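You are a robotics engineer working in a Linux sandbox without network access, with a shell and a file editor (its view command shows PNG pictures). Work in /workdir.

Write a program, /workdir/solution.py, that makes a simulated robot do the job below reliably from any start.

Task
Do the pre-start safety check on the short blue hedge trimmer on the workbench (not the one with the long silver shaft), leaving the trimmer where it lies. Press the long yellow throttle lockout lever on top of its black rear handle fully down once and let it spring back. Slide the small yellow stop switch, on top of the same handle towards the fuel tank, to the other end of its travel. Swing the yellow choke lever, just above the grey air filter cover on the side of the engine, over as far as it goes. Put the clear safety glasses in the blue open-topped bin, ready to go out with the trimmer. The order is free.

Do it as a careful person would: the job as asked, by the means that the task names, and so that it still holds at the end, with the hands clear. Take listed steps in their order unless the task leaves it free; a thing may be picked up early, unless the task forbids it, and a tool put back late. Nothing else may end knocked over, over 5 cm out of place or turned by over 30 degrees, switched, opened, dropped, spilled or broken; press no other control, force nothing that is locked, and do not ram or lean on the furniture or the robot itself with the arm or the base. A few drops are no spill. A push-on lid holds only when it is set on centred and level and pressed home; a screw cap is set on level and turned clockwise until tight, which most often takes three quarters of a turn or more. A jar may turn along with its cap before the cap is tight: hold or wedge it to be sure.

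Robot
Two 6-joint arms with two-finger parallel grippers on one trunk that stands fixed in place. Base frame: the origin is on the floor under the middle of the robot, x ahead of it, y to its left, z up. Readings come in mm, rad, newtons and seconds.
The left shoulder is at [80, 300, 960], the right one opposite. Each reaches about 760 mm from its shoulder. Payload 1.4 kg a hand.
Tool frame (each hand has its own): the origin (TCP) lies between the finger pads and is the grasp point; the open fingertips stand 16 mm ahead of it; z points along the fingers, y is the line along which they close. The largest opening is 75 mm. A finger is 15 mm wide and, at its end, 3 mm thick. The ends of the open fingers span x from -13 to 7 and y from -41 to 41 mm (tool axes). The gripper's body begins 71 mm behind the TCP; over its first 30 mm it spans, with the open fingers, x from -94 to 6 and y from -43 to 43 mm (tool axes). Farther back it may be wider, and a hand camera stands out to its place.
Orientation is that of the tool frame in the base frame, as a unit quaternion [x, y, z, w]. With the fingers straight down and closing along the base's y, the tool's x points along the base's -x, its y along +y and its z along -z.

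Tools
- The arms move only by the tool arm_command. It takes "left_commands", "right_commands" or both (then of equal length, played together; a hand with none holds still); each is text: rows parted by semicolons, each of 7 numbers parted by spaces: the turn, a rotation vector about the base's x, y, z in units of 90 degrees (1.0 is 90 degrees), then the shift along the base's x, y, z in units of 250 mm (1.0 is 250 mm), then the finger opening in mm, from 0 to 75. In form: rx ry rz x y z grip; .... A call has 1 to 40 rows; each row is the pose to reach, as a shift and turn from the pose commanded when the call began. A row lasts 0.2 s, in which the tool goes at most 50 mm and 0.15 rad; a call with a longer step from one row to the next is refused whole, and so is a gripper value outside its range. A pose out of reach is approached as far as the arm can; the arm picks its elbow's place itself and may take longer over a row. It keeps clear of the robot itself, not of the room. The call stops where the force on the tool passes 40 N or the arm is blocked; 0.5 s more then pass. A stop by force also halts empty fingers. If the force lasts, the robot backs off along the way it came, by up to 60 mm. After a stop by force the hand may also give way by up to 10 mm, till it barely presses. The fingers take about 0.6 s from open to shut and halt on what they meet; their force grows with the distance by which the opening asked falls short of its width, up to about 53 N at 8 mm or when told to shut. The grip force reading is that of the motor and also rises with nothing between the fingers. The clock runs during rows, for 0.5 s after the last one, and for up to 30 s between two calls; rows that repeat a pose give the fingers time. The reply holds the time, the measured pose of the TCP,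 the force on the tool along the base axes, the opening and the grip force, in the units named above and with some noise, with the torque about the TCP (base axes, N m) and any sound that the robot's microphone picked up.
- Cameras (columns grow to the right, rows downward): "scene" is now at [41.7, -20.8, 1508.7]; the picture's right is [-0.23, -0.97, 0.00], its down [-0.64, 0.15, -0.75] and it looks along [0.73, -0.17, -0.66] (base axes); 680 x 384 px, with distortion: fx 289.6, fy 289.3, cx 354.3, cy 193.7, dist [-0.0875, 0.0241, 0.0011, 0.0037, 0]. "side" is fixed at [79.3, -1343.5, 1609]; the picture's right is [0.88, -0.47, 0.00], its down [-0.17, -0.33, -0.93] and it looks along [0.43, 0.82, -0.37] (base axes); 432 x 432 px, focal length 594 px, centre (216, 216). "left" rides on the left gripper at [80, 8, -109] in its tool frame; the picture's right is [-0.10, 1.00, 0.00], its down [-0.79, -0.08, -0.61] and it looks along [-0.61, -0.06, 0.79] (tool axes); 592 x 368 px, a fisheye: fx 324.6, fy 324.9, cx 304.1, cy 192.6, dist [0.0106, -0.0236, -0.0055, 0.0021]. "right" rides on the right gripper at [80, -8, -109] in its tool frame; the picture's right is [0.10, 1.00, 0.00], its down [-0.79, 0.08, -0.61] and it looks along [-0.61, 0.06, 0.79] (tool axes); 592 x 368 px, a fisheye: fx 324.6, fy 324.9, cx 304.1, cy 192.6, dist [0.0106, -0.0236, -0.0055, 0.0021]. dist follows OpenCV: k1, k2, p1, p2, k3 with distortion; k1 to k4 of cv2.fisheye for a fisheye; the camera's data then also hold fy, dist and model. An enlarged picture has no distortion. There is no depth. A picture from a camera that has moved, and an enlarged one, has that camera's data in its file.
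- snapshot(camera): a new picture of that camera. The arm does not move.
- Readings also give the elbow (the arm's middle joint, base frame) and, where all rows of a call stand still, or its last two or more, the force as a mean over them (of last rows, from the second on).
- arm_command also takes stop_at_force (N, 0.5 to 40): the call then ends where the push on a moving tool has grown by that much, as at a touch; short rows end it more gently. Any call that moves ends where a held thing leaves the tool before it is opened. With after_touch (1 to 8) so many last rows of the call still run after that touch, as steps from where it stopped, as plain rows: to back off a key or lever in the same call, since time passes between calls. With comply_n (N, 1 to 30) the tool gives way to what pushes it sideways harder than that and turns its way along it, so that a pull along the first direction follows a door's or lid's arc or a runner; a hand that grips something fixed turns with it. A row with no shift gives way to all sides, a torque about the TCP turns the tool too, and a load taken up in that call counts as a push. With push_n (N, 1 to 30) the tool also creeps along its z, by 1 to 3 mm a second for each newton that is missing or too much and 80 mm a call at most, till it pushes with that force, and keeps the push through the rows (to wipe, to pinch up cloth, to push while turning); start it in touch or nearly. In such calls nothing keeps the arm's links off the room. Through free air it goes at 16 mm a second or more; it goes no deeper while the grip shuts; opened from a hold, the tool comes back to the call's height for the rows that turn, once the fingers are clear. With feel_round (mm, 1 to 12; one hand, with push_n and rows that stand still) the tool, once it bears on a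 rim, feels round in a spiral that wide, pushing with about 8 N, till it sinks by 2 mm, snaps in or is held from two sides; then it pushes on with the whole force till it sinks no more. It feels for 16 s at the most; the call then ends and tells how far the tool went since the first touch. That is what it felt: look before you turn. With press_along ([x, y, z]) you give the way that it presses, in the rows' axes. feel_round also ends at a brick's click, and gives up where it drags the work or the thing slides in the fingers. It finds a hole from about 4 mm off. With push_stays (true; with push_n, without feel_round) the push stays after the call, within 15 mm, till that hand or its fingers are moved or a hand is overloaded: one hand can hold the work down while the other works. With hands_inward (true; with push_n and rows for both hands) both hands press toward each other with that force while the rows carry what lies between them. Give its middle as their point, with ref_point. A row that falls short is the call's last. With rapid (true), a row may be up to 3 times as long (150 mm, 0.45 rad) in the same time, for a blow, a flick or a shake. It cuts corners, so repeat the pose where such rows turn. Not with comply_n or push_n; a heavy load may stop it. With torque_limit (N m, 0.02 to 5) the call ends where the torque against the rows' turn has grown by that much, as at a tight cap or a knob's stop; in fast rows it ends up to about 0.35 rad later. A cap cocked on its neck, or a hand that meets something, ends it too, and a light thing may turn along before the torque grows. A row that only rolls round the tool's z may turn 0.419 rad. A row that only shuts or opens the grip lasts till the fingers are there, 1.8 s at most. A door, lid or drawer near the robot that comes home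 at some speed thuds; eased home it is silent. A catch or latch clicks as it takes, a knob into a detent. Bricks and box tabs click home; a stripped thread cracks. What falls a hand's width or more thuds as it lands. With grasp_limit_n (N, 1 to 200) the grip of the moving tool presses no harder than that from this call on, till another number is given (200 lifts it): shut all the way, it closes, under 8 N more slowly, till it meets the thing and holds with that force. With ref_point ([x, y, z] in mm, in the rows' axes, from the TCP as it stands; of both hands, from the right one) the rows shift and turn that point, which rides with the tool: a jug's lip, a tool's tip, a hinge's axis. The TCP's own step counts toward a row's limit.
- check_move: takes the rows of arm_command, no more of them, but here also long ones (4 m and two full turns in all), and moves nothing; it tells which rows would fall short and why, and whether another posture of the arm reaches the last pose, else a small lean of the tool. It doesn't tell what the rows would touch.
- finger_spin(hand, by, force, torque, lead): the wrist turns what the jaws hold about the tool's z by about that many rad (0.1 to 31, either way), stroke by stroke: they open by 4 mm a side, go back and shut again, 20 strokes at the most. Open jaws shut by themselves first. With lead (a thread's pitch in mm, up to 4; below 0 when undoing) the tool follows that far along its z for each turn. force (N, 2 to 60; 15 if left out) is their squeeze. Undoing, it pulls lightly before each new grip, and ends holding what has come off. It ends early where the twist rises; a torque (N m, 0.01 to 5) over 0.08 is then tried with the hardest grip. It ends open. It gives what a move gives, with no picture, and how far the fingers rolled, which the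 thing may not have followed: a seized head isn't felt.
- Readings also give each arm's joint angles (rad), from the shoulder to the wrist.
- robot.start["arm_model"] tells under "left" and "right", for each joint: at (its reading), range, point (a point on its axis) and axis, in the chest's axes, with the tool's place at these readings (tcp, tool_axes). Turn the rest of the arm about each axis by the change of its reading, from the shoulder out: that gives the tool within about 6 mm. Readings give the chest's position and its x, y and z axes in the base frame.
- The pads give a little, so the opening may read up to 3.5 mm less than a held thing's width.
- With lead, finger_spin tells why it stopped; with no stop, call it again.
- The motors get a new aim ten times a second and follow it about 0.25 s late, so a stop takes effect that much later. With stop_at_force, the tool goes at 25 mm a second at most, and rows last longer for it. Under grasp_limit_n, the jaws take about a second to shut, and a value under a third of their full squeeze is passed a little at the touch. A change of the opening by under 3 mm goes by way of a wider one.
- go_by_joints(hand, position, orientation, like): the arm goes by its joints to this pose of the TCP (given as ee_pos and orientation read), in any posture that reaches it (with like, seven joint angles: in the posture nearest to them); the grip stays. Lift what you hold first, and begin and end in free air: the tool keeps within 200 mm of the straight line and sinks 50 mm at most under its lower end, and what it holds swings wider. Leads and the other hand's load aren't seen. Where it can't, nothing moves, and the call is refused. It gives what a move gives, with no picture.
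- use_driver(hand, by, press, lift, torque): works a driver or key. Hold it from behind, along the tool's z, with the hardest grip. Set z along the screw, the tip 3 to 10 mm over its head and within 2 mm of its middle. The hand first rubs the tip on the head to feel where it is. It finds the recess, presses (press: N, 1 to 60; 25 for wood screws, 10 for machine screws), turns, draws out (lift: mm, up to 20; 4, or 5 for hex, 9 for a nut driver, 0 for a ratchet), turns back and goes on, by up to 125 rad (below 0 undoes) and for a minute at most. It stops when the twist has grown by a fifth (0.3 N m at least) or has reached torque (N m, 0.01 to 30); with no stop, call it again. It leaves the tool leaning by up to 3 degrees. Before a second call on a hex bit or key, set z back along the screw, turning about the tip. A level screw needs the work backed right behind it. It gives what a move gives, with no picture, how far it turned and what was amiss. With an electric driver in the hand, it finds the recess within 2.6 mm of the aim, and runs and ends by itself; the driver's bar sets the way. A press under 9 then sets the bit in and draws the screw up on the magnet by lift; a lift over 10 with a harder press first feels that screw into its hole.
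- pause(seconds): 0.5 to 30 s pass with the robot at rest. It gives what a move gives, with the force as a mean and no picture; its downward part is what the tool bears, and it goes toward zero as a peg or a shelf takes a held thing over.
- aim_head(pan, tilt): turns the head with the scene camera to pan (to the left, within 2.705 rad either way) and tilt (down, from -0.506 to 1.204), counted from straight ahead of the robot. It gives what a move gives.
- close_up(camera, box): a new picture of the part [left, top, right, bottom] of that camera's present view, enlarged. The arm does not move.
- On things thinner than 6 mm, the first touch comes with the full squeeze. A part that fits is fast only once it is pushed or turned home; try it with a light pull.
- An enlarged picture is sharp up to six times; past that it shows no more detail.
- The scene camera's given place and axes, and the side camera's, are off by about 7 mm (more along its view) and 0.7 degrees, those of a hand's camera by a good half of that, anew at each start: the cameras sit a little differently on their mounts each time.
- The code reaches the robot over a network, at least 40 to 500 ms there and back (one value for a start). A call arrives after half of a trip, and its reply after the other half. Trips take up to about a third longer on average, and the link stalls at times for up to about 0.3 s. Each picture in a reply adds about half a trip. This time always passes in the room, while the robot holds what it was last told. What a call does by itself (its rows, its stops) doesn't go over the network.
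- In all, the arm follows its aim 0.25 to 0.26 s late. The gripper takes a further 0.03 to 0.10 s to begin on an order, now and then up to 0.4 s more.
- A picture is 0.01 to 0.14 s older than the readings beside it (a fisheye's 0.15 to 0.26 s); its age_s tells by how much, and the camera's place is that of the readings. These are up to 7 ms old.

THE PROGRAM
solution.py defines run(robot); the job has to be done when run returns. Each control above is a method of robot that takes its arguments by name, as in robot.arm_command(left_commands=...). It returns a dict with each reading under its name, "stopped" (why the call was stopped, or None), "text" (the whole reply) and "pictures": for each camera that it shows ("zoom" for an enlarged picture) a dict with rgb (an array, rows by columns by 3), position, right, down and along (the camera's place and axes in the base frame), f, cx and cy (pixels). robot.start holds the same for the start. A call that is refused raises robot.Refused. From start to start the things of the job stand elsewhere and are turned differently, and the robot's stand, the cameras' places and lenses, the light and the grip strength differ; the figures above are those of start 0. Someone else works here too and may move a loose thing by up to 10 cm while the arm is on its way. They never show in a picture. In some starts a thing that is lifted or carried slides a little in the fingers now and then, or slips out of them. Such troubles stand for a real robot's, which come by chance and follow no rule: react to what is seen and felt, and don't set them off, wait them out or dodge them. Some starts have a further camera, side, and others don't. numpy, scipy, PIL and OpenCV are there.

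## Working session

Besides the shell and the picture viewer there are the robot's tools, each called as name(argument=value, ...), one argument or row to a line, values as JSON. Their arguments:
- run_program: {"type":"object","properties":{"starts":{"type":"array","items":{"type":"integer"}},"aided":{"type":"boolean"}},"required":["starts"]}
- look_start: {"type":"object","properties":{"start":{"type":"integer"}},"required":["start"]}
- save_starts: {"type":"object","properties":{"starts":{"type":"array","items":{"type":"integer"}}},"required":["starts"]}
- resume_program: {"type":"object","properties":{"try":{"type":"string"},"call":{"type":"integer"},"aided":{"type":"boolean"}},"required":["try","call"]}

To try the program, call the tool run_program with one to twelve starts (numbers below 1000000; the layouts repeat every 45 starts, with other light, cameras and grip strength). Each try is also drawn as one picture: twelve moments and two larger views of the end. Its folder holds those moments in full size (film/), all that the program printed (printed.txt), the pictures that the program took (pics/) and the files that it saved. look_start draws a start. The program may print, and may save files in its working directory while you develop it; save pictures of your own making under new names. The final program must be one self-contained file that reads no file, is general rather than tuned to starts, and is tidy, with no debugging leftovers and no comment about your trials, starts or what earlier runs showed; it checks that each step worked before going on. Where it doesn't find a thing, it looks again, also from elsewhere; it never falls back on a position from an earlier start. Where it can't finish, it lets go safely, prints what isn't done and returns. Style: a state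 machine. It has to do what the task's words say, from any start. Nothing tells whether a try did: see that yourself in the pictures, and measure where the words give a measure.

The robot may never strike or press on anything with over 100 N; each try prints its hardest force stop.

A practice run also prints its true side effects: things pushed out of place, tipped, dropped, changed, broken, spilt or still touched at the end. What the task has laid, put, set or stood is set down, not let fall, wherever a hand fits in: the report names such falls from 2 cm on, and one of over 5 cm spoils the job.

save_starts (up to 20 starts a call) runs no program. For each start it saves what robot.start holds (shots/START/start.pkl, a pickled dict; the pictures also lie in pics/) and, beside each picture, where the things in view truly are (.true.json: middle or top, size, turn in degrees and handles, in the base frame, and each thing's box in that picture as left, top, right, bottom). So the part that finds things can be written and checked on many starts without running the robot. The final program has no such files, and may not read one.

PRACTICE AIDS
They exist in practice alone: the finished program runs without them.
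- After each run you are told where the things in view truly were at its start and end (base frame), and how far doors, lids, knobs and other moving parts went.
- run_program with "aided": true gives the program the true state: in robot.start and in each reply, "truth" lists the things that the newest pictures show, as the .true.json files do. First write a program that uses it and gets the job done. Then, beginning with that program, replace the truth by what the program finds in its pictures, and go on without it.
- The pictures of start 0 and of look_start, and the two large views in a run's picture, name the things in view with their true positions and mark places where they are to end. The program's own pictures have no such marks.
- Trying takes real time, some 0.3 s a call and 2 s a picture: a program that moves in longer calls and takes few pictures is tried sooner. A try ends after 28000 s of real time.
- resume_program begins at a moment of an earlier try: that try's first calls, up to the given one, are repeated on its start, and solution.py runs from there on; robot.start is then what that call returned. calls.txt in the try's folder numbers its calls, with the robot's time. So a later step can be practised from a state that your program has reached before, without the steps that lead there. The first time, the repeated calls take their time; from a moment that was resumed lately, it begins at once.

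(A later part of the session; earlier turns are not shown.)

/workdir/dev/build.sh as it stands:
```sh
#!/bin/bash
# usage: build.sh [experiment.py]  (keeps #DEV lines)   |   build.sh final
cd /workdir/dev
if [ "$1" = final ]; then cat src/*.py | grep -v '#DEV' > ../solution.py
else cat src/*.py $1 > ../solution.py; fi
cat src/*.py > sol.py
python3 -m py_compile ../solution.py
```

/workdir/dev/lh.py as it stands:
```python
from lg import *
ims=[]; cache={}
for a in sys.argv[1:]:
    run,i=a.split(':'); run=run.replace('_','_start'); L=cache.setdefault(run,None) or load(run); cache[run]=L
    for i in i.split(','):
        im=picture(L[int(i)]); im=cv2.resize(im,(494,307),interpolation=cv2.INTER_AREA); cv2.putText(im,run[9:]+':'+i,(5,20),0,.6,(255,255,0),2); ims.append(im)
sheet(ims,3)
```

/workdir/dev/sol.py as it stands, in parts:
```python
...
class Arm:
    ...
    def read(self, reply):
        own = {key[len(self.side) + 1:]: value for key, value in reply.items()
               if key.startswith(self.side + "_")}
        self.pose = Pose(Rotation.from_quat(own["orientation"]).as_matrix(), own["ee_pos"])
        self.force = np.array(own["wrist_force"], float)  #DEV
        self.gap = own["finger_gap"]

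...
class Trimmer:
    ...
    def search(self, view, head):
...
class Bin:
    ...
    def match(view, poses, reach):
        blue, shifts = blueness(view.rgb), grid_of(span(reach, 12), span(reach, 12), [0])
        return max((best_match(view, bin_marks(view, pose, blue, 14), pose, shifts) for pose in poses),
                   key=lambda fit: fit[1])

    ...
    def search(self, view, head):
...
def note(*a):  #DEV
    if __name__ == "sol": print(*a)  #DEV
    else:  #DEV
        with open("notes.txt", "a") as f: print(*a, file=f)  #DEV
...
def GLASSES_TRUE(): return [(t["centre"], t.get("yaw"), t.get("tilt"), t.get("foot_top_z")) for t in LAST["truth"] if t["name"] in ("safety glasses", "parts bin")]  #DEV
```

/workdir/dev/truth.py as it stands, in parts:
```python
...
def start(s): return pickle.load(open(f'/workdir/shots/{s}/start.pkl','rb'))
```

run_program(
  starts=[68,69,73,76,81,89],
  aided=true,
)

```text
start 68: the program ran to its end; ended at 83 s after 42 calls; force stops 0; side effects: trimmer lockout was not taken as far as it goes; trimmer choke was not taken as far as it goes; picture: runs/028_start68/film.png
truly, at the start (base frame, mm): short hedge trimmer throttle lockout lever middle [740.0, 298.0, 1046.0], turned to -0.0 degrees (shut 0.0, open 9.0); short hedge trimmer stop switch middle [740.0, 239.0, 1065.0], slid to -0.0 (shut 0.0, open 11.0); short hedge trimmer choke lever middle [678.0, 27.0, 1065.0], turned to 0.0 degrees (shut 0.0, open 45.0); safety glasses middle [552.0, -105.0, 941.0], turned 73.0 degrees; parts bin middle [773.0, -396.0, 982.0], turned 109.0 degrees; safety glasses left temple middle [522.0, -100.0, 947.0], turned to -0.0 degrees (shut 0.0, open 88.0); safety glasses right temple middle [531.0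, -94.0, 947.0], turned to 0.0 degrees (shut 0.0, open 88.0); short hedge trimmer throttle trigger middle [740.0, 260.0, 1012.0], turned to -0.0 degrees (shut 0.0, open 22.0); short hedge trimmer primer bulb middle [682.0, 86.0, 995.0], slid to -0.0 (shut 0.0, open 6.0); short hedge trimmer filter cover knob middle [636.0, 33.0, 1023.0], turned to 0.0 degrees (shut 0.0, open 90.0); short hedge trimmer air filter cover middle [651.0, 33.0, 1024.0], turned to 0.0 degrees (shut 0.0, open 100.0); short hedge trimmer fuel cap middle [740.0, 158.0, 1062.0], turned -90.0 degrees; short hedge trimmer starter handle middle [695.0, 123.0, 1123.0], slid to -0.0 (shut 0.0, open 450.0); short hedge trimmer spark plug boot middle [705.0, -42.0, 1036.0], turned to -0.0 degrees (shut 0.0, open 38.0); short hedge trimmer middle [742.0, 114.0, 1024.0], turned -90.0 degrees
truly, at the end (base frame, mm): short hedge trimmer throttle lockout lever middle [740.0, 298.0, 1046.0], turned to -0.0 degrees (shut 0.0, open 9.0); short hedge trimmer stop switch middle [740.0, 239.0, 1065.0], slid to -0.0 (shut 0.0, open 11.0); short hedge trimmer choke lever middle [678.0, 27.0, 1065.0], turned to 0.0 degrees (shut 0.0, open 45.0); safety glasses middle [765.0, -422.0, 945.0], turned -10.0 degrees; parts bin middle [773.0, -396.0, 982.0], turned 109.0 degrees
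truly, parts that move: short hedge trimmer throttle lockout lever turns from 0 (shut) to 9 (open) degrees: -0 at the start, -0 to -0 on the way, -0 at the end; short hedge trimmer stop switch slides from 0 (shut) to 11 (open) mm: -0 at the start, -0 to -0 on the way, -0 at the end; short hedge trimmer choke lever turns from 0 (shut) to 45 (open) degrees: 0 at the start, 0 to 0 on the way, 0 at the end; safety glasses left temple turns from 0 (shut) to 88 (open) degrees: -0 at the start, -0 to 4.8 on the way, 4 at the end; safety glasses right temple turns from 0 (shut) to 88 (open) degrees: 0 at the start, 0 to 4.4 on the way, 3.1 at the end; short hedge trimmer throttle trigger turns from 0 (shut) to 22 (open) degrees: -0 at the start, -0 to -0 on the way, -0 at the end; short hedge trimmer primer bulb slides from 0 (shut) to 6 (open) mm: -0 at the start, -0 to -0 on the way, -0 at the end; short hedge trimmer filter cover knob turns from 0 (shut) to 90 (open) degrees: 0 at the start, 0 to 0 on the way, 0 at the end
The whole job is done.

start 69: the program ran to its end; ended at 87 s after 56 calls; force stops 0; side effects: trimmer lockout was not taken as far as it goes; trimmer choke was not taken as far as it goes; picture: runs/028_start69/film.png
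truly, at the start (base frame, mm): short hedge trimmer throttle lockout lever middle [690.0, 263.0, 1046.0], turned to -0.0 degrees (shut 0.0, open 9.0); short hedge trimmer stop switch middle [690.0, 204.0, 1065.0], slid to -0.0 (shut 0.0, open 11.0); short hedge trimmer choke lever middle [628.0, -8.0, 1065.0], turned to 0.0 degrees (shut 0.0, open 45.0); safety glasses middle [494.0, -108.0, 941.0], turned -97.0 degrees; parts bin middle [714.0, -461.0, 982.0], turned -15.0 degrees; safety glasses right temple middle [517.0, -115.0, 947.0], turned to -0.0 degrees (shut 0.0, open 88.0); safety glasses left temple middle [525.0, -107.0, 947.0], turned to -0.0 degrees (shut 0.0, open 88.0); short hedge trimmer throttle trigger middle [690.0, 225.0, 1012.0], turned to -0.0 degrees (shut 0.0, open 22.0); short hedge trimmer primer bulb middle [632.0, 51.0, 995.0], slid to -0.0 (shut 0.0, open 6.0); short hedge trimmer spark plug boot middle [655.0, -77.0, 1036.0], turned to -0.0 degrees (shut 0.0, open 38.0); short hedge trimmer filter cover knob middle [586.0, -2.0, 1023.0], turned to 0.0 degrees (shut 0.0, open 90.0); short hedge trimmer air filter cover middle [601.0, -2.0, 1024.0], turned to 0.0 degrees (shut 0.0, open 100.0); short hedge trimmer fuel cap middle [690.0, 123.0, 1062.0], turned -90.0 degrees; short hedge trimmer starter handle middle [645.0, 88.0, 1123.0], slid to -0.0 (shut 0.0, open 450.0); short hedge trimmer middle [692.0, 79.0, 1024.0], turned -90.0 degrees
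truly, at the end (base frame, mm): short hedge trimmer throttle lockout lever middle [690.0, 263.0, 1046.0], turned to -0.0 degrees (shut 0.0, open 9.0); short hedge trimmer stop switch middle [690.0, 204.0, 1065.0], slid to -0.0 (shut 0.0, open 11.0); short hedge trimmer choke lever middle [628.0, -8.0, 1065.0], turned to 0.0 degrees (shut 0.0, open 45.0); safety glasses middle [745.0, -436.0, 944.0], turned -131.0 degrees; parts bin middle [714.0, -461.0, 982.0], turned -15.0 degrees
truly, parts that move: short hedge trimmer throttle lockout lever turns from 0 (shut) to 9 (open) degrees: -0 at the start, -0 to -0 on the way, -0 at the end; short hedge trimmer stop switch slides from 0 (shut) to 11 (open) mm: -0 at the start, -0 to -0 on the way, -0 at the end; short hedge trimmer choke lever turns from 0 (shut) to 45 (open) degrees: 0 at the start, 0 to 0 on the way, 0 at the end; safety glasses right temple turns from 0 (shut) to 88 (open) degrees: -0 at the start, -0 to -0 on the way, -0 at the end; safety glasses left temple turns from 0 (shut) to 88 (open) degrees: -0 at the start, -0 to -0 on the way, -0 at the end; short hedge trimmer throttle trigger turns from 0 (shut) to 22 (open) degrees: -0 at the start, -0 to -0 on the way, -0 at the end; short hedge trimmer primer bulb slides from 0 (shut) to 6 (open) mm: -0 at the start, -0 to -0 on the way, -0 at the end; short hedge trimmer spark plug boot turns from 0 (shut) to 38 (open) degrees: -0 at the start, -0 to -0 on the way, -0 at the end
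Trouble: the glasses could not be recognised from the hand.
The whole job is done.

start 73: the program ran to its end; ended at 72 s after 41 calls; force stops 0; side effects: trimmer lockout was not taken as far as it goes; trimmer choke was not taken as far as it goes; picture: runs/028_start73/film.png
truly, at the start (base frame, mm): short hedge trimmer throttle lockout lever middle [740.0, 337.0, 1046.0], turned to -0.0 degrees (shut 0.0, open 9.0); short hedge trimmer stop switch middle [740.0, 278.0, 1065.0], slid to -0.0 (shut 0.0, open 11.0); short hedge trimmer choke lever middle [678.0, 66.0, 1065.0], turned to 0.0 degrees (shut 0.0, open 45.0); safety glasses middle [566.0, -120.0, 941.0], turned -116.0 degrees; parts bin middle [727.0, -383.0, 982.0], turned 157.0 degrees; safety glasses right temple middle [586.0, -135.0, 947.0], turned to -0.0 degrees (shut 0.0, open 88.0); safety glasses left temple middle [596.0, -130.0, 947.0], turned to -0.0 degrees (shut 0.0, open 88.0); short hedge trimmer primer bulb middle [682.0, 125.0, 995.0], slid to -0.0 (shut 0.0, open 6.0); short hedge trimmer filter cover knob middle [636.0, 72.0, 1023.0], turned to 0.0 degrees (shut 0.0, open 90.0); short hedge trimmer throttle trigger middle [740.0, 299.0, 1012.0], turned to -0.0 degrees (shut 0.0, open 22.0); short hedge trimmer air filter cover middle [651.0, 72.0, 1024.0], turned to 0.0 degrees (shut 0.0, open 100.0); short hedge trimmer fuel cap middle [740.0, 197.0, 1062.0], turned -90.0 degrees; short hedge trimmer starter handle middle [695.0, 162.0, 1123.0], slid to -0.0 (shut 0.0, open 450.0); short hedge trimmer middle [742.0, 153.0, 1024.0], turned -90.0 degrees
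truly, at the end (base frame, mm): short hedge trimmer throttle lockout lever middle [740.0, 337.0, 1046.0], turned to -0.0 degrees (shut 0.0, open 9.0); short hedge trimmer stop switch middle [740.0, 278.0, 1065.0], slid to -0.0 (shut 0.0, open 11.0); short hedge trimmer choke lever middle [678.0, 66.0, 1065.0], turned to 0.0 degrees (shut 0.0, open 45.0); safety glasses middle [727.0, -427.0, 944.0], turned -72.0 degrees; parts bin middle [727.0, -383.0, 982.0], turned 157.0 degrees
truly, parts that move: short hedge trimmer throttle lockout lever turns from 0 (shut) to 9 (open) degrees: -0 at the start, -0 to -0 on the way, -0 at the end; short hedge trimmer stop switch slides from 0 (shut) to 11 (open) mm: -0 at the start, -0 to -0 on the way, -0 at the end; short hedge trimmer choke lever turns from 0 (shut) to 45 (open) degrees: 0 at the start, 0 to 0 on the way, 0 at the end; safety glasses right temple turns from 0 (shut) to 88 (open) degrees: -0 at the start, -0 to 0.2 on the way, -0 at the end; safety glasses left temple turns from 0 (shut) to 88 (open) degrees: -0 at the start, -0 to -0 on the way, -0 at the end; short hedge trimmer primer bulb slides from 0 (shut) to 6 (open) mm: -0 at the start, -0 to -0 on the way, -0 at the end; short hedge trimmer filter cover knob turns from 0 (shut) to 90 (open) degrees: 0 at the start, 0 to 0 on the way, 0 at the end; short hedge trimmer throttle trigger turns from 0 (shut) to 22 (open) degrees: -0 at the start, -0 to -0 on the way, -0 at the end
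The whole job is done.

start 76: the program ran to its end; ended at 67 s after 43 calls; force stops 0; side effects: trimmer lockout was not taken as far as it goes; trimmer choke was not taken as far as it goes; picture: runs/028_start76/film.png
truly, at the start (base frame, mm): short hedge trimmer throttle lockout lever middle [740.0, 143.0, 1046.0], turned to -0.0 degrees (shut 0.0, open 9.0); short hedge trimmer stop switch middle [740.0, 84.0, 1065.0], slid to -0.0 (shut 0.0, open 11.0); short hedge trimmer choke lever middle [678.0, -128.0, 1065.0], turned to 0.0 degrees (shut 0.0, open 45.0); safety glasses middle [557.0, -389.0, 941.0], turned -103.0 degrees; parts bin middle [734.0, -474.0, 982.0], turned -173.0 degrees; safety glasses right temple middle [579.0, -399.0, 947.0], turned to -0.0 degrees (shut 0.0, open 88.0); safety glasses left temple middle [588.0, -392.0, 947.0], turned to -0.0 degrees (shut 0.0, open 88.0); short hedge trimmer filter cover knob middle [636.0, -122.0, 1023.0], turned to 0.0 degrees (shut 0.0, open 90.0); short hedge trimmer air filter cover middle [651.0, -122.0, 1024.0], turned to 0.0 degrees (shut 0.0, open 100.0); short hedge trimmer spark plug boot middle [705.0, -197.0, 1036.0], turned to -0.0 degrees (shut 0.0, open 38.0); short hedge trimmer primer bulb middle [682.0, -69.0, 995.0], slid to -0.0 (shut 0.0, open 6.0); short hedge trimmer throttle trigger middle [740.0, 105.0, 1012.0], turned to -0.0 degrees (shut 0.0, open 22.0); short hedge trimmer middle [742.0, -41.0, 1024.0], turned -90.0 degrees
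truly, at the end (base frame, mm): short hedge trimmer throttle lockout lever middle [740.0, 143.0, 1046.0], turned to -0.0 degrees (shut 0.0, open 9.0); short hedge trimmer stop switch middle [740.0, 84.0, 1065.0], slid to -0.0 (shut 0.0, open 11.0); short hedge trimmer choke lever middle [678.0, -128.0, 1065.0], turned to 0.0 degrees (shut 0.0, open 45.0); safety glasses middle [732.0, -444.0, 945.0], turned -43.0 degrees; parts bin middle [734.0, -474.0, 982.0], turned -173.0 degrees
truly, parts that move: short hedge trimmer throttle lockout lever turns from 0 (shut) to 9 (open) degrees: -0 at the start, -0 to -0 on the way, -0 at the end; short hedge trimmer stop switch slides from 0 (shut) to 11 (open) mm: -0 at the start, -0 to -0 on the way, -0 at the end; short hedge trimmer choke lever turns from 0 (shut) to 45 (open) degrees: 0 at the start, 0 to 0 on the way, 0 at the end; safety glasses right temple turns from 0 (shut) to 88 (open) degrees: -0 at the start, -0 to 0.2 on the way, 0.2 at the end; safety glasses left temple turns from 0 (shut) to 88 (open) degrees: -0 at the start, -0 to 0.1 on the way, 0.1 at the end; short hedge trimmer filter cover knob turns from 0 (shut) to 90 (open) degrees: 0 at the start, 0 to 0 on the way, 0 at the end; short hedge trimmer air filter cover turns from 0 (shut) to 100 (open) degrees: 0 at the start, 0 to 0 on the way, 0 at the end; short hedge trimmer spark plug boot turns from 0 (shut) to 38 (open) degrees: -0 at the start, -0 to -0 on the way, -0 at the end
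The whole job is done.

start 81: the program ran to its end; ended at 72 s after 41 calls; force stops 0; side effects: safety glasses was dropped, not set down; trimmer lockout was not taken as far as it goes; trimmer choke was not taken as far as it goes; safety glasses was let fall 12 cm into its place; picture: runs/028_start81/film.png
truly, at the start (base frame, mm): short hedge trimmer throttle lockout lever middle [740.0, 338.0, 1046.0], turned to -0.0 degrees (shut 0.0, open 9.0); short hedge trimmer stop switch middle [740.0, 279.0, 1065.0], slid to -0.0 (shut 0.0, open 11.0); short hedge trimmer choke lever middle [678.0, 67.0, 1065.0], turned to 0.0 degrees (shut 0.0, open 45.0); safety glasses middle [549.0, 10.0, 941.0], turned 103.0 degrees; parts bin middle [751.0, -378.0, 982.0], turned -146.0 degrees; safety glasses right temple middle [525.0, 9.0, 947.0], turned to -0.0 degrees (shut 0.0, open 88.0); safety glasses left temple middle [520.0, -1.0, 947.0], turned to 0.0 degrees (shut 0.0, open 88.0); short hedge trimmer primer bulb middle [682.0, 126.0, 995.0], slid to -0.0 (shut 0.0, open 6.0); short hedge trimmer filter cover knob middle [636.0, 73.0, 1023.0], turned to 0.0 degrees (shut 0.0, open 90.0); short hedge trimmer throttle trigger middle [740.0, 300.0, 1012.0], turned to -0.0 degrees (shut 0.0, open 22.0); short hedge trimmer air filter cover middle [651.0, 73.0, 1024.0], turned to 0.0 degrees (shut 0.0, open 100.0); short hedge trimmer fuel cap middle [740.0, 198.0, 1062.0], turned -90.0 degrees; short hedge trimmer starter handle middle [695.0, 163.0, 1123.0], slid to -0.0 (shut 0.0, open 450.0); short hedge trimmer middle [742.0, 154.0, 1024.0], turned -90.0 degrees
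truly, at the end (base frame, mm): short hedge trimmer throttle lockout lever middle [740.0, 338.0, 1046.0], turned to -0.0 degrees (shut 0.0, open 9.0); short hedge trimmer stop switch middle [740.0, 279.0, 1065.0], slid to -0.0 (shut 0.0, open 11.0); short hedge trimmer choke lever middle [678.0, 67.0, 1065.0], turned to 0.0 degrees (shut 0.0, open 45.0); safety glasses middle [767.0, -381.0, 944.0], turned 113.0 degrees; parts bin middle [751.0, -378.0, 982.0], turned -146.0 degrees
truly, parts that move: short hedge trimmer throttle lockout lever turns from 0 (shut) to 9 (open) degrees: -0 at the start, -0 to -0 on the way, -0 at the end; short hedge trimmer stop switch slides from 0 (shut) to 11 (open) mm: -0 at the start, -0 to -0 on the way, -0 at the end; short hedge trimmer choke lever turns from 0 (shut) to 45 (open) degrees: 0 at the start, 0 to 0 on the way, 0 at the end; safety glasses right temple turns from 0 (shut) to 88 (open) degrees: -0 at the start, -0 to 0.5 on the way, -0 at the end; safety glasses left temple turns from 0 (shut) to 88 (open) degrees: 0 at the start, 0 to 0.4 on the way, -0 at the end; short hedge trimmer primer bulb slides from 0 (shut) to 6 (open) mm: -0 at the start, -0 to -0 on the way, -0 at the end; short hedge trimmer filter cover knob turns from 0 (shut) to 90 (open) degrees: 0 at the start, 0 to 0 on the way, 0 at the end; short hedge trimmer throttle trigger turns from 0 (shut) to 22 (open) degrees: -0 at the start, -0 to -0 on the way, -0 at the end
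The whole job is done.

start 89: the program ran to its end; ended at 78 s after 42 calls; force stops 0; side effects: trimmer lockout was not taken as far as it goes; trimmer choke was not taken as far as it goes; picture: runs/028_start89/film.png
truly, at the start (base frame, mm): short hedge trimmer throttle lockout lever middle [733.0, 320.0, 1046.0], turned to -0.0 degrees (shut 0.0, open 9.0); short hedge trimmer choke lever middle [671.0, 49.0, 1065.0], turned to 0.0 degrees (shut 0.0, open 45.0); safety glasses middle [711.0, -202.0, 941.0], turned -169.0 degrees; parts bin middle [716.0, -388.0, 982.0], turned 6.0 degrees; safety glasses right temple middle [712.0, -226.0, 947.0], turned to -0.0 degrees (shut 0.0, open 88.0); safety glasses left temple middle [722.0, -231.0, 947.0], turned to -0.0 degrees (shut 0.0, open 88.0); short hedge trimmer primer bulb middle [675.0, 108.0, 995.0], slid to -0.0 (shut 0.0, open 6.0); short hedge trimmer throttle trigger middle [733.0, 282.0, 1012.0], turned to -0.0 degrees (shut 0.0, open 22.0); short hedge trimmer filter cover knob middle [629.0, 55.0, 1023.0], turned to 0.0 degrees (shut 0.0, open 90.0); short hedge trimmer air filter cover middle [644.0, 55.0, 1024.0], turned to 0.0 degrees (shut 0.0, open 100.0); short hedge trimmer fuel cap middle [733.0, 180.0, 1062.0], turned -90.0 degrees; short hedge trimmer starter handle middle [688.0, 145.0, 1123.0], slid to -0.0 (shut 0.0, open 450.0); short hedge trimmer middle [735.0, 136.0, 1024.0], turned -90.0 degrees; short hedge trimmer spark plug boot middle [698.0, -20.0, 1036.0], turned to -0.0 degrees (shut 0.0, open 38.0)
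truly, at the end (base frame, mm): short hedge trimmer throttle lockout lever middle [733.0, 320.0, 1046.0], turned to -0.0 degrees (shut 0.0, open 9.0); short hedge trimmer choke lever middle [671.0, 49.0, 1065.0], turned to 0.0 degrees (shut 0.0, open 45.0); safety glasses middle [735.0, -359.0, 945.0], turned 78.0 degrees; parts bin middle [713.0, -388.0, 982.0], turned 6.0 degrees
truly, parts that move: short hedge trimmer throttle lockout lever turns from 0 (shut) to 9 (open) degrees: -0 at the start, -0 to -0 on the way, -0 at the end; short hedge trimmer choke lever turns from 0 (shut) to 45 (open) degrees: 0 at the start, 0 to 0 on the way, 0 at the end; safety glasses right temple turns from 0 (shut) to 88 (open) degrees: -0 at the start, -0 to 0.2 on the way, 0 at the end; safety glasses left temple turns from 0 (shut) to 88 (open) degrees: -0 at the start, -0 to 0.2 on the way, 0 at the end; short hedge trimmer primer bulb slides from 0 (shut) to 6 (open) mm: -0 at the start, -0 to -0 on the way, -0 at the end; short hedge trimmer throttle trigger turns from 0 (shut) to 22 (open) degrees: -0 at the start, -0 to -0 on the way, -0 at the end; short hedge trimmer filter cover knob turns from 0 (shut) to 90 (open) degrees: 0 at the start, 0 to 0 on the way, 0 at the end; short hedge trimmer air filter cover turns from 0 (shut) to 100 (open) degrees: 0 at the start, 0 to 0 on the way, 0 at the end
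The whole job is done.
```

```bash
cd /workdir/dev; cat > gs.py <<'E'
import sys,glob,re
# glasses summary: plan, tracking, release
for d in sorted(sum((glob.glob(f'/workdir/runs/{a}') for a in sys.argv[1:]),[])):
    N=open(d+'/notes.txt').read().split('\n'); out=[]
    for l in N:
        l=re.sub(r'\s+',' ',l).strip().replace('. ',' ').replace('.]',']').replace('.0,',',').replace('.0]',']').replace('[ ','[')
        if l.startswith('TASK lever'): break
        if l.startswith('plan'): out.append(re.sub(r' q=\[[^]]*\]','',l[l.index('x='):]))
        elif l.startswith('replan'): out.append('F'+re.search(r'fall=(\S+)',l)[1])
        elif re.match(r'L\d+ [gb] .*j=',l): out.append(re.sub(r' tip=.*','',l).replace(' j=','j').replace(' 0.','.'))
        elif re.match(r'TROUBLE|~~|!!|release|gap',l): out.append(l[:80])
        elif l.startswith('[(['): m=re.match(r'\[\(\[\S+ \S+ (\S+)\], \S+ (\S+), \[(\S+),',l); out.append(f'z{m[1]} t{m[2]} low{m[3]}')
    print(d.split('/')[-1],' | '.join(out))
E
python3 gs.py '028_*'; grep -E "load|travel" ../runs/028_start81/notes.txt | cut -c1-100;  python3 lh.py 028_81:7,8,9,10,11,12 028_69:4,5,6
```

```text
028_start68 x=39 dip=66 fwd=28 lean=20 -> fall=35 low=6 tilt=47 clear=1 | L4 g.66j1/1 | L5 g.82j5/4 | L6 g.83j3/1 | L7 g.68j5/2 | gap 4.2 | L8 g.28 LOSTj6/2 | L9 g held.74j14/5 | L10 b.77j14/3 | L11 g.73j4/4 | F49 | L12 g.59j7/7 | L13 b.50j16/1 | F46 | L14 g.52j4/2 | L15 b.67j3/1 | F46 | L16 b.00 LOSTj0/0 | release [1.3 2 6.9] 3.5 [-0.7 0.4 0.6] | L17 b.27 LOSTj5/1 | z984 t53 low913 | L18 b 1.00j12/4 | z945 t0 low924
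028_start69 x=-47 dip=66 fwd=34 lean=0 -> fall=27 low=3 tilt=41 clear=2 | L4 g.93j23/4 | L5 g.10 LOSTj6/2 | TROUBLE the glasses could not be recognised from the hand | x=-45 dip=78 fwd=33 lean=20 -> fall=28 low=0 tilt=52 clear=3 | L10 g.97j22/4 | L11 g.97j6/1 | L12 g.95j3/1 | L13 g.93j2/0 | gap 4.0 | L14 g.68j3/2 | L15 b.83j19/3 | L16 g.87j6/4 | F27 | L17 g.84j7/3 | L18 b.00 LOSTj0/0 | L19 b.60j10/1 | F28 | L20 b.00 LOSTj0/0 | release [-1.8 -0.6 -4 ] 3.8 [-5.8 1.1 -0.2] | L21 b.00 LOSTj0/0 | z976 t59 low903 | L22 b.94j21/2 | z944 t90 low920
028_start73 x=44 dip=90 fwd=30 lean=20 -> fall=34 low=6 tilt=60 clear=1 | L4 g.95j11/3 | L5 g.93j4/1 | L6 g.82j3/1 | L7 g.83j0/1 | gap 4.0 | L8 g.92j3/2 | L9 b.83j10/4 | L10 g.95j0/1 | F27 | L11 g.76j1/1 | L12 b.27 LOSTj6/1 | L13 b.60j8/1 | F26 | L14 b.23 LOSTj5/1 | release [1.6 0.3 -1.3] 4.1 [-10.6 2.1 -2.5] | L15 b.20 LOSTj6/1 | z974 t60 low902 | L16 b.55j14/3 | z944 t90 low920
028_start76 x=46 dip=66 fwd=34 lean=10 -> fall=33 low=4 tilt=49 clear=2 | L4 g.99j5/2 | L5 g.96j2/0 | L6 g.93j2/1 | L7 g.79j3/1 | gap 3.8 | L8 g.85j2/1 | L9 b.84j7/3 | L10 g.86j1/1 | F31 | L11 g.80j2/1 | L12 b.23 LOSTj11/1 | L13 b.47j3/1 | F28 | L14 b.23 LOSTj4/1 | release [2.7 -0.6 -8.7] 4.1 [-10.2 2.3 -1.3] | L15 b.00 LOSTj0/0 | z979 t46 low912 | L16 b.72j6/1 | z945 t0 low924
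028_start81 x=-48 dip=42 fwd=-16 lean=0 -> fall=28 low=1 tilt=77 clear=6 | L4 g.89j15/4 | L5 g.84j4/0 | L6 g.71j5/3 | gap 3.9 | L7 g.77j4/3 | L8 b.83j20/5 | L9 g.61j2/5 | F29 | L10 g.68j1/5 | L11 b.78j10/1 | F26 | L12 g.60j1/3 | L13 b.71j5/1 | F27 | L14 b.53j7/1 | F27 | release [1.5 -0.4 -5.1] 3.9 [-10.2 -2.5 -0.5] | L15 b.45j1/0 | z984 t73 low922 | L16 b.79j14/1 | z944 t90 low920
028_start89 x=46 dip=42 fwd=-16 lean=20 -> fall=43 low=4 tilt=62 clear=1 | L4 g.73j11/3 | L5 g.62j5/2 | L6 g.70j1/2 | L7 g.67j4/1 | gap 4.1 | L8 g.58j3/4 | L9 b.66j21/3 | L10 g.90j2/3 | F41 | L11 g.77j6/1 | L12 b.51j4/0 | F46 | L13 g.90j2/2 | L14 b.43 LOSTj10/4 | L15 g.76j2/1 | L16 b.52j13/1 | F45 | release [-5.4 1.7 3.7] 4.2 [7.5 -0.8 2.9] | L17 b.42 LOSTj9/0 | z990 t63 low914 | L18 b.98j5/0 | z945 t0 low924
  travel left 11 [211. 356.]
  travel right 11 [211. 374.]
  travel right 17 [221. 366. 428. 341.]
  travel right 22 [ 68.  23.  30. 156.]
  load 3.9 [([553.0, 9.0, 990.0], 100.0, 4, [966.0, 1014.0]), ([751.0, -378.0, 982.0], -146.0, 0, [9
  travel right 29 [46. 55. 59.]
  load 3.9 [([573.0, -265.0, 1022.0], 11.0, 84, [949.0, 1095.0]), ([751.0, -378.0, 982.0], -146.0, 0
  travel right 12 [ 84. 111.  29.]
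  load 3.9 [([704.0, -342.0, 1116.0], 11.0, 68, [1059.0, 1172.0]), ([751.0, -378.0, 982.0], -146.0, 
  load 3.9 [([721.0, -345.0, 1064.0], 7.0, 70, [1010.0, 1119.0]), ([751.0, -378.0, 982.0], -146.0, 0
  load 3.9 [([722.0, -344.0, 1016.0], 5.0, 72, [958.0, 1075.0]), ([751.0, -378.0, 982.0], -146.0, 0,
  travel right 29 [156. 132.  52.]
  travel right 15 [159. 263.  94.]
(921, 1482, 3)
```

View /workdir/dev/v.png

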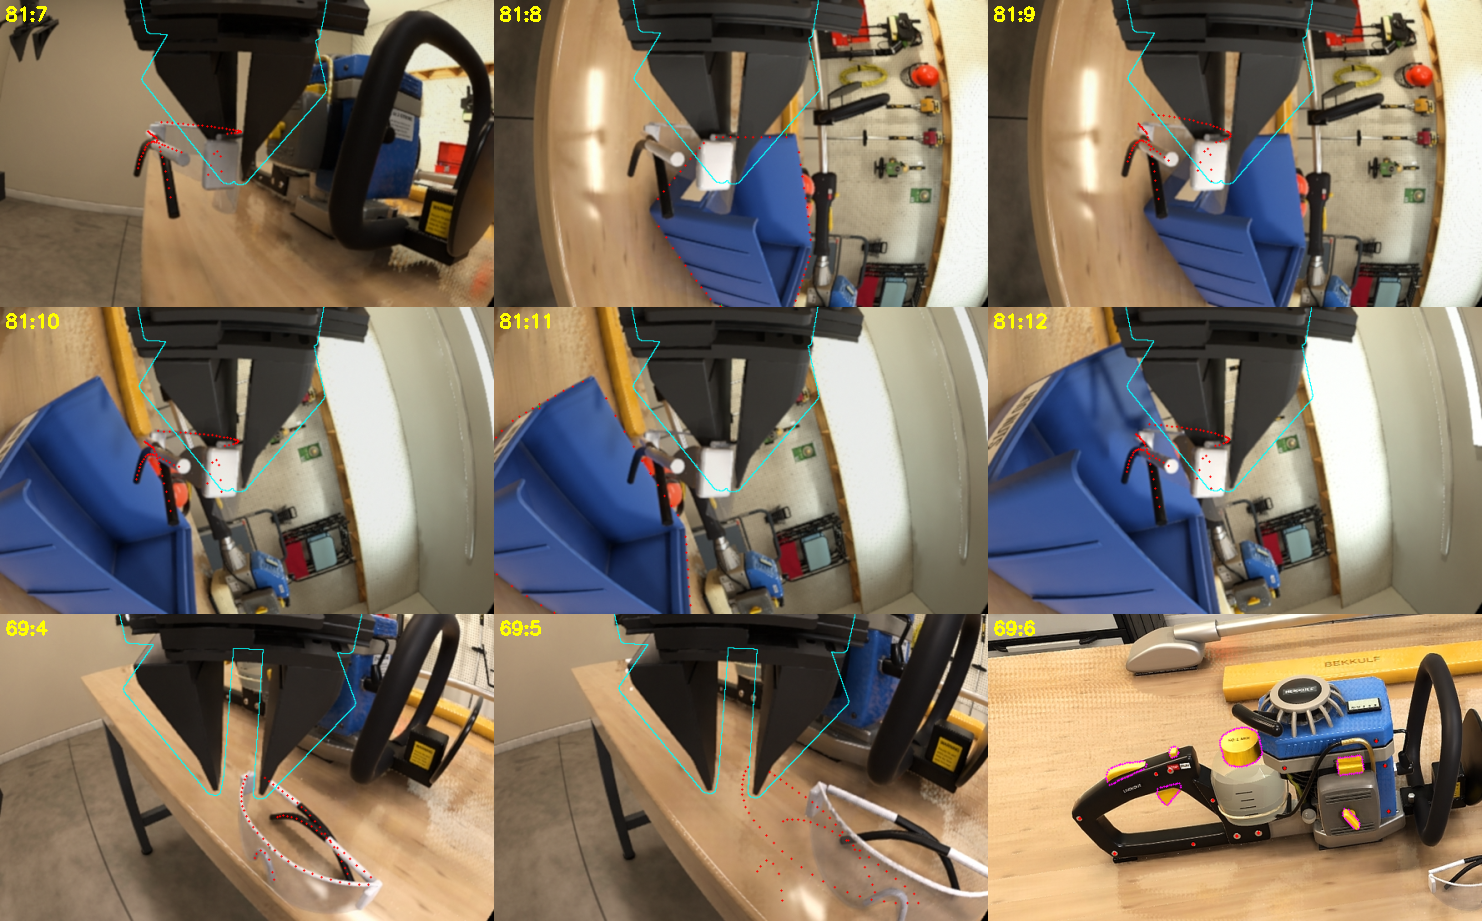

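```bash
cd /workdir; tail -n 16 runs/028_start81/calls.txt | tr '\n' ';'; cd dev; cat > xr.py <<'E'


def run(robot):
    import pickle
    def look():
        r = robot.snapshot(camera="right"); ims.append(r["pictures"]["right"]["rgb"][::-1, ::-1]); LAST["truth"] = r.get("truth", []); note(r["right_ee_pos"], r["right_finger_gap"], GLASSES_TRUE())
    ims = []; look()
    for k in range(5):
        robot.arm_command(right_commands="0 0 0 0 0 0.05 16; 0 0 0 0 0 0.1 16"); look()
    pickle.dump(ims, open("ims.pkl", "wb"))
E
./build.sh xr.py
```

```text
26 45.8 s arm_command;27 45.9 s snapshot;28 49.5 s arm_command;29 50.3 s arm_command;30 50.6 s snapshot;31 52.4 s arm_command;32 52.6 s snapshot;33 54.2 s arm_command;34 54.3 s snapshot;35 56.4 s arm_command;36 56.6 s snapshot;37 58.3 s arm_command;38 61.5 s arm_command;39 68.0 s arm_command;40 68.2 s snapshot;41 72.0 s arm_command;
```

resume_program(
  try="028_start81",
  call=37,
  aided=true,
)

```text
start 81: the program crashed; ended at 59 s after 1 calls; force stops 0; side effects: safety glasses is still touched; trimmer lockout was not taken as far as it goes; trimmer choke was not taken as far as it goes; picture: runs/029_start81/film.png
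truly, at the start (base frame, mm): short hedge trimmer throttle lockout lever middle [740.0, 338.0, 1046.0], turned to -0.0 degrees (shut 0.0, open 9.0); short hedge trimmer stop switch middle [740.0, 279.0, 1065.0], slid to -0.0 (shut 0.0, open 11.0); short hedge trimmer choke lever middle [678.0, 67.0, 1065.0], turned to 0.0 degrees (shut 0.0, open 45.0); safety glasses middle [549.0, 10.0, 941.0], turned 103.0 degrees; parts bin middle [751.0, -378.0, 982.0], turned -146.0 degrees; safety glasses right temple middle [525.0, 9.0, 947.0], turned to -0.0 degrees (shut 0.0, open 88.0); safety glasses left temple middle [520.0, -1.0, 947.0], turned to 0.0 degrees (shut 0.0, open 88.0); short hedge trimmer primer bulb middle [682.0, 126.0, 995.0], slid to -0.0 (shut 0.0, open 6.0); short hedge trimmer filter cover knob middle [636.0, 73.0, 1023.0], turned to 0.0 degrees (shut 0.0, open 90.0); short hedge trimmer throttle trigger middle [740.0, 300.0, 1012.0], turned to -0.0 degrees (shut 0.0, open 22.0); short hedge trimmer air filter cover middle [651.0, 73.0, 1024.0], turned to 0.0 degrees (shut 0.0, open 100.0); short hedge trimmer fuel cap middle [740.0, 198.0, 1062.0], turned -90.0 degrees; short hedge trimmer starter handle middle [695.0, 163.0, 1123.0], slid to -0.0 (shut 0.0, open 450.0); short hedge trimmer middle [742.0, 154.0, 1024.0], turned -90.0 degrees
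truly, at the end (base frame, mm): short hedge trimmer throttle lockout lever middle [740.0, 338.0, 1046.0], turned to -0.0 degrees (shut 0.0, open 9.0); short hedge trimmer stop switch middle [740.0, 279.0, 1065.0], slid to -0.0 (shut 0.0, open 11.0); short hedge trimmer choke lever middle [678.0, 67.0, 1065.0], turned to 0.0 degrees (shut 0.0, open 45.0); safety glasses middle [724.0, -339.0, 979.0], turned 7.0 degrees; parts bin middle [751.0, -378.0, 982.0], turned -146.0 degrees; safety glasses left temple middle [706.0, -332.0, 954.0], turned to -0.0 degrees (shut 0.0, open 88.0); safety glasses right temple middle [717.0, -331.0, 956.0], turned to 0.5 degrees (shut 0.0, open 88.0); short hedge trimmer spark plug boot middle [705.0, -2.0, 1036.0], turned to -0.0 degrees (shut 0.0, open 38.0); ear defenders middle [1107.0, -440.0, 961.0], turned -104.0 degrees; ear defender cup middle [1085.0, -360.0, 961.0], turned to -0.0 degrees (shut 0.0, open 55.0); short hedge trimmer air filter cover middle [651.0, 73.0, 1024.0], turned to 0.0 degrees (shut 0.0, open 100.0); short hedge trimmer filter cover knob middle [636.0, 73.0, 1023.0], turned to 0.0 degrees (shut 0.0, open 90.0); short hedge trimmer middle [742.0, 154.0, 1024.0], turned -90.0 degrees
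truly, parts that move: short hedge trimmer throttle lockout lever turns from 0 (shut) to 9 (open) degrees: -0 at the start, -0 to -0 on the way, -0 at the end; short hedge trimmer stop switch slides from 0 (shut) to 11 (open) mm: -0 at the start, -0 to -0 on the way, -0 at the end; short hedge trimmer choke lever turns from 0 (shut) to 45 (open) degrees: 0 at the start, 0 to 0 on the way, 0 at the end; safety glasses right temple turns from 0 (shut) to 88 (open) degrees: -0 at the start, -0 to 0.5 on the way, 0.5 at the end; safety glasses left temple turns from 0 (shut) to 88 (open) degrees: 0 at the start, 0 to 0.4 on the way, -0 at the end; short hedge trimmer primer bulb slides from 0 (shut) to 6 (open) mm: -0 at the start, -0 to -0 on the way, -0 at the end; short hedge trimmer filter cover knob turns from 0 (shut) to 90 (open) degrees: 0 at the start, 0 to 0 on the way, 0 at the end; short hedge trimmer throttle trigger turns from 0 (shut) to 22 (open) degrees: -0 at the start, -0 to -0 on the way, -0 at the end
Traceback (most recent call last):
  File "solution.py", line 1611, in run
    ims = []; look()
              ~~~~^^
  File "solution.py", line 1610, in look
    r = robot.snapshot(camera="right"); ims.append(r["pictures"]["right"]["rgb"][::-1, ::-1]); LAST["truth"] = r.get("truth", []); note(r["right_ee_pos"], r["right_finger_gap"], GLASSES_TRUE())
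                                                                                                                                        ~^^^^^^^^^^^^^^^^
KeyError: 'right_ee_pos'
```

```bash
cd /workdir; grep -n "L2[0-3] \|^release" runs/027_start15/notes.txt | cut -c1-60; sed -n '38,72p' runs/027_start15/calls.txt | awk '{printf "%s:%s:%s ", $1,$2,substr($4,1,4)}'; cd dev; cat > xr.py <<'E'


def run(robot):
    import pickle
    def look(text):
        r = robot.snapshot(camera="right"); ims.append(r["pictures"]["right"]["rgb"][::-1, ::-1]); s = robot.close_up(camera="scene", box=[0, 0, 680, 384]); LAST["truth"] = r.get("truth", []) + s.get("truth", []); note(text, GLASSES_TRUE()[:1])
    ims = []; look(robot.start.get("right_finger_gap"))
    for k in range(5):
        look(robot.arm_command(right_commands="0 0 0 0 0 0.04 16; 0 0 0 0 0 0.08 16")["right_ee_pos"])
    pickle.dump(ims, open("ims.pkl", "wb"))
E
./build.sh xr.py
```

```text
47: L20 g 0.64 j=0/0 tip=[-48  -4  21] gap=4
48: L21 b 0.47 j=2/0 tip=[-32  -4 135] gap=4
50:release [ 2.4  0.9 -0.5] 3.7
51: L22 b 0.33 LOST j=2/1 tip=[-41  -5  96] gap=4
54: L23 b 0.59 j=18/6 tip=[104 -27 217] gap=75
38:57.2:arm_ 39:57.3:snap 40:59.9:arm_ 41:61.3:arm_ 42:61.3:snap 43:67.2:arm_ 44:67.2:snap 45:68.5:arm_ 46:69.9:arm_ 47:69.9:snap 48:71.4:arm_ 49:71.5:snap 50:73.5:arm_ 51:73.5:snap 52:75.2:arm_ 53:78.5:arm_ 54:85.5:arm_ 55:85.6:snap 56:92.5:arm_ 57:92.5:snap 58:98.2:arm_ 59:98.2:snap 60:99.6:arm_ 61:99.7:snap 62:100.9:arm_ 63:101.0:snap 64:104.2:arm_ 65:104.3:snap 66:105.9:arm_ 67:107.6:arm_ 68:107.7:snap 69:112.0:arm_ 70:113.1:aim_ 71:113.2:snap 72:113.4:clos 
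```

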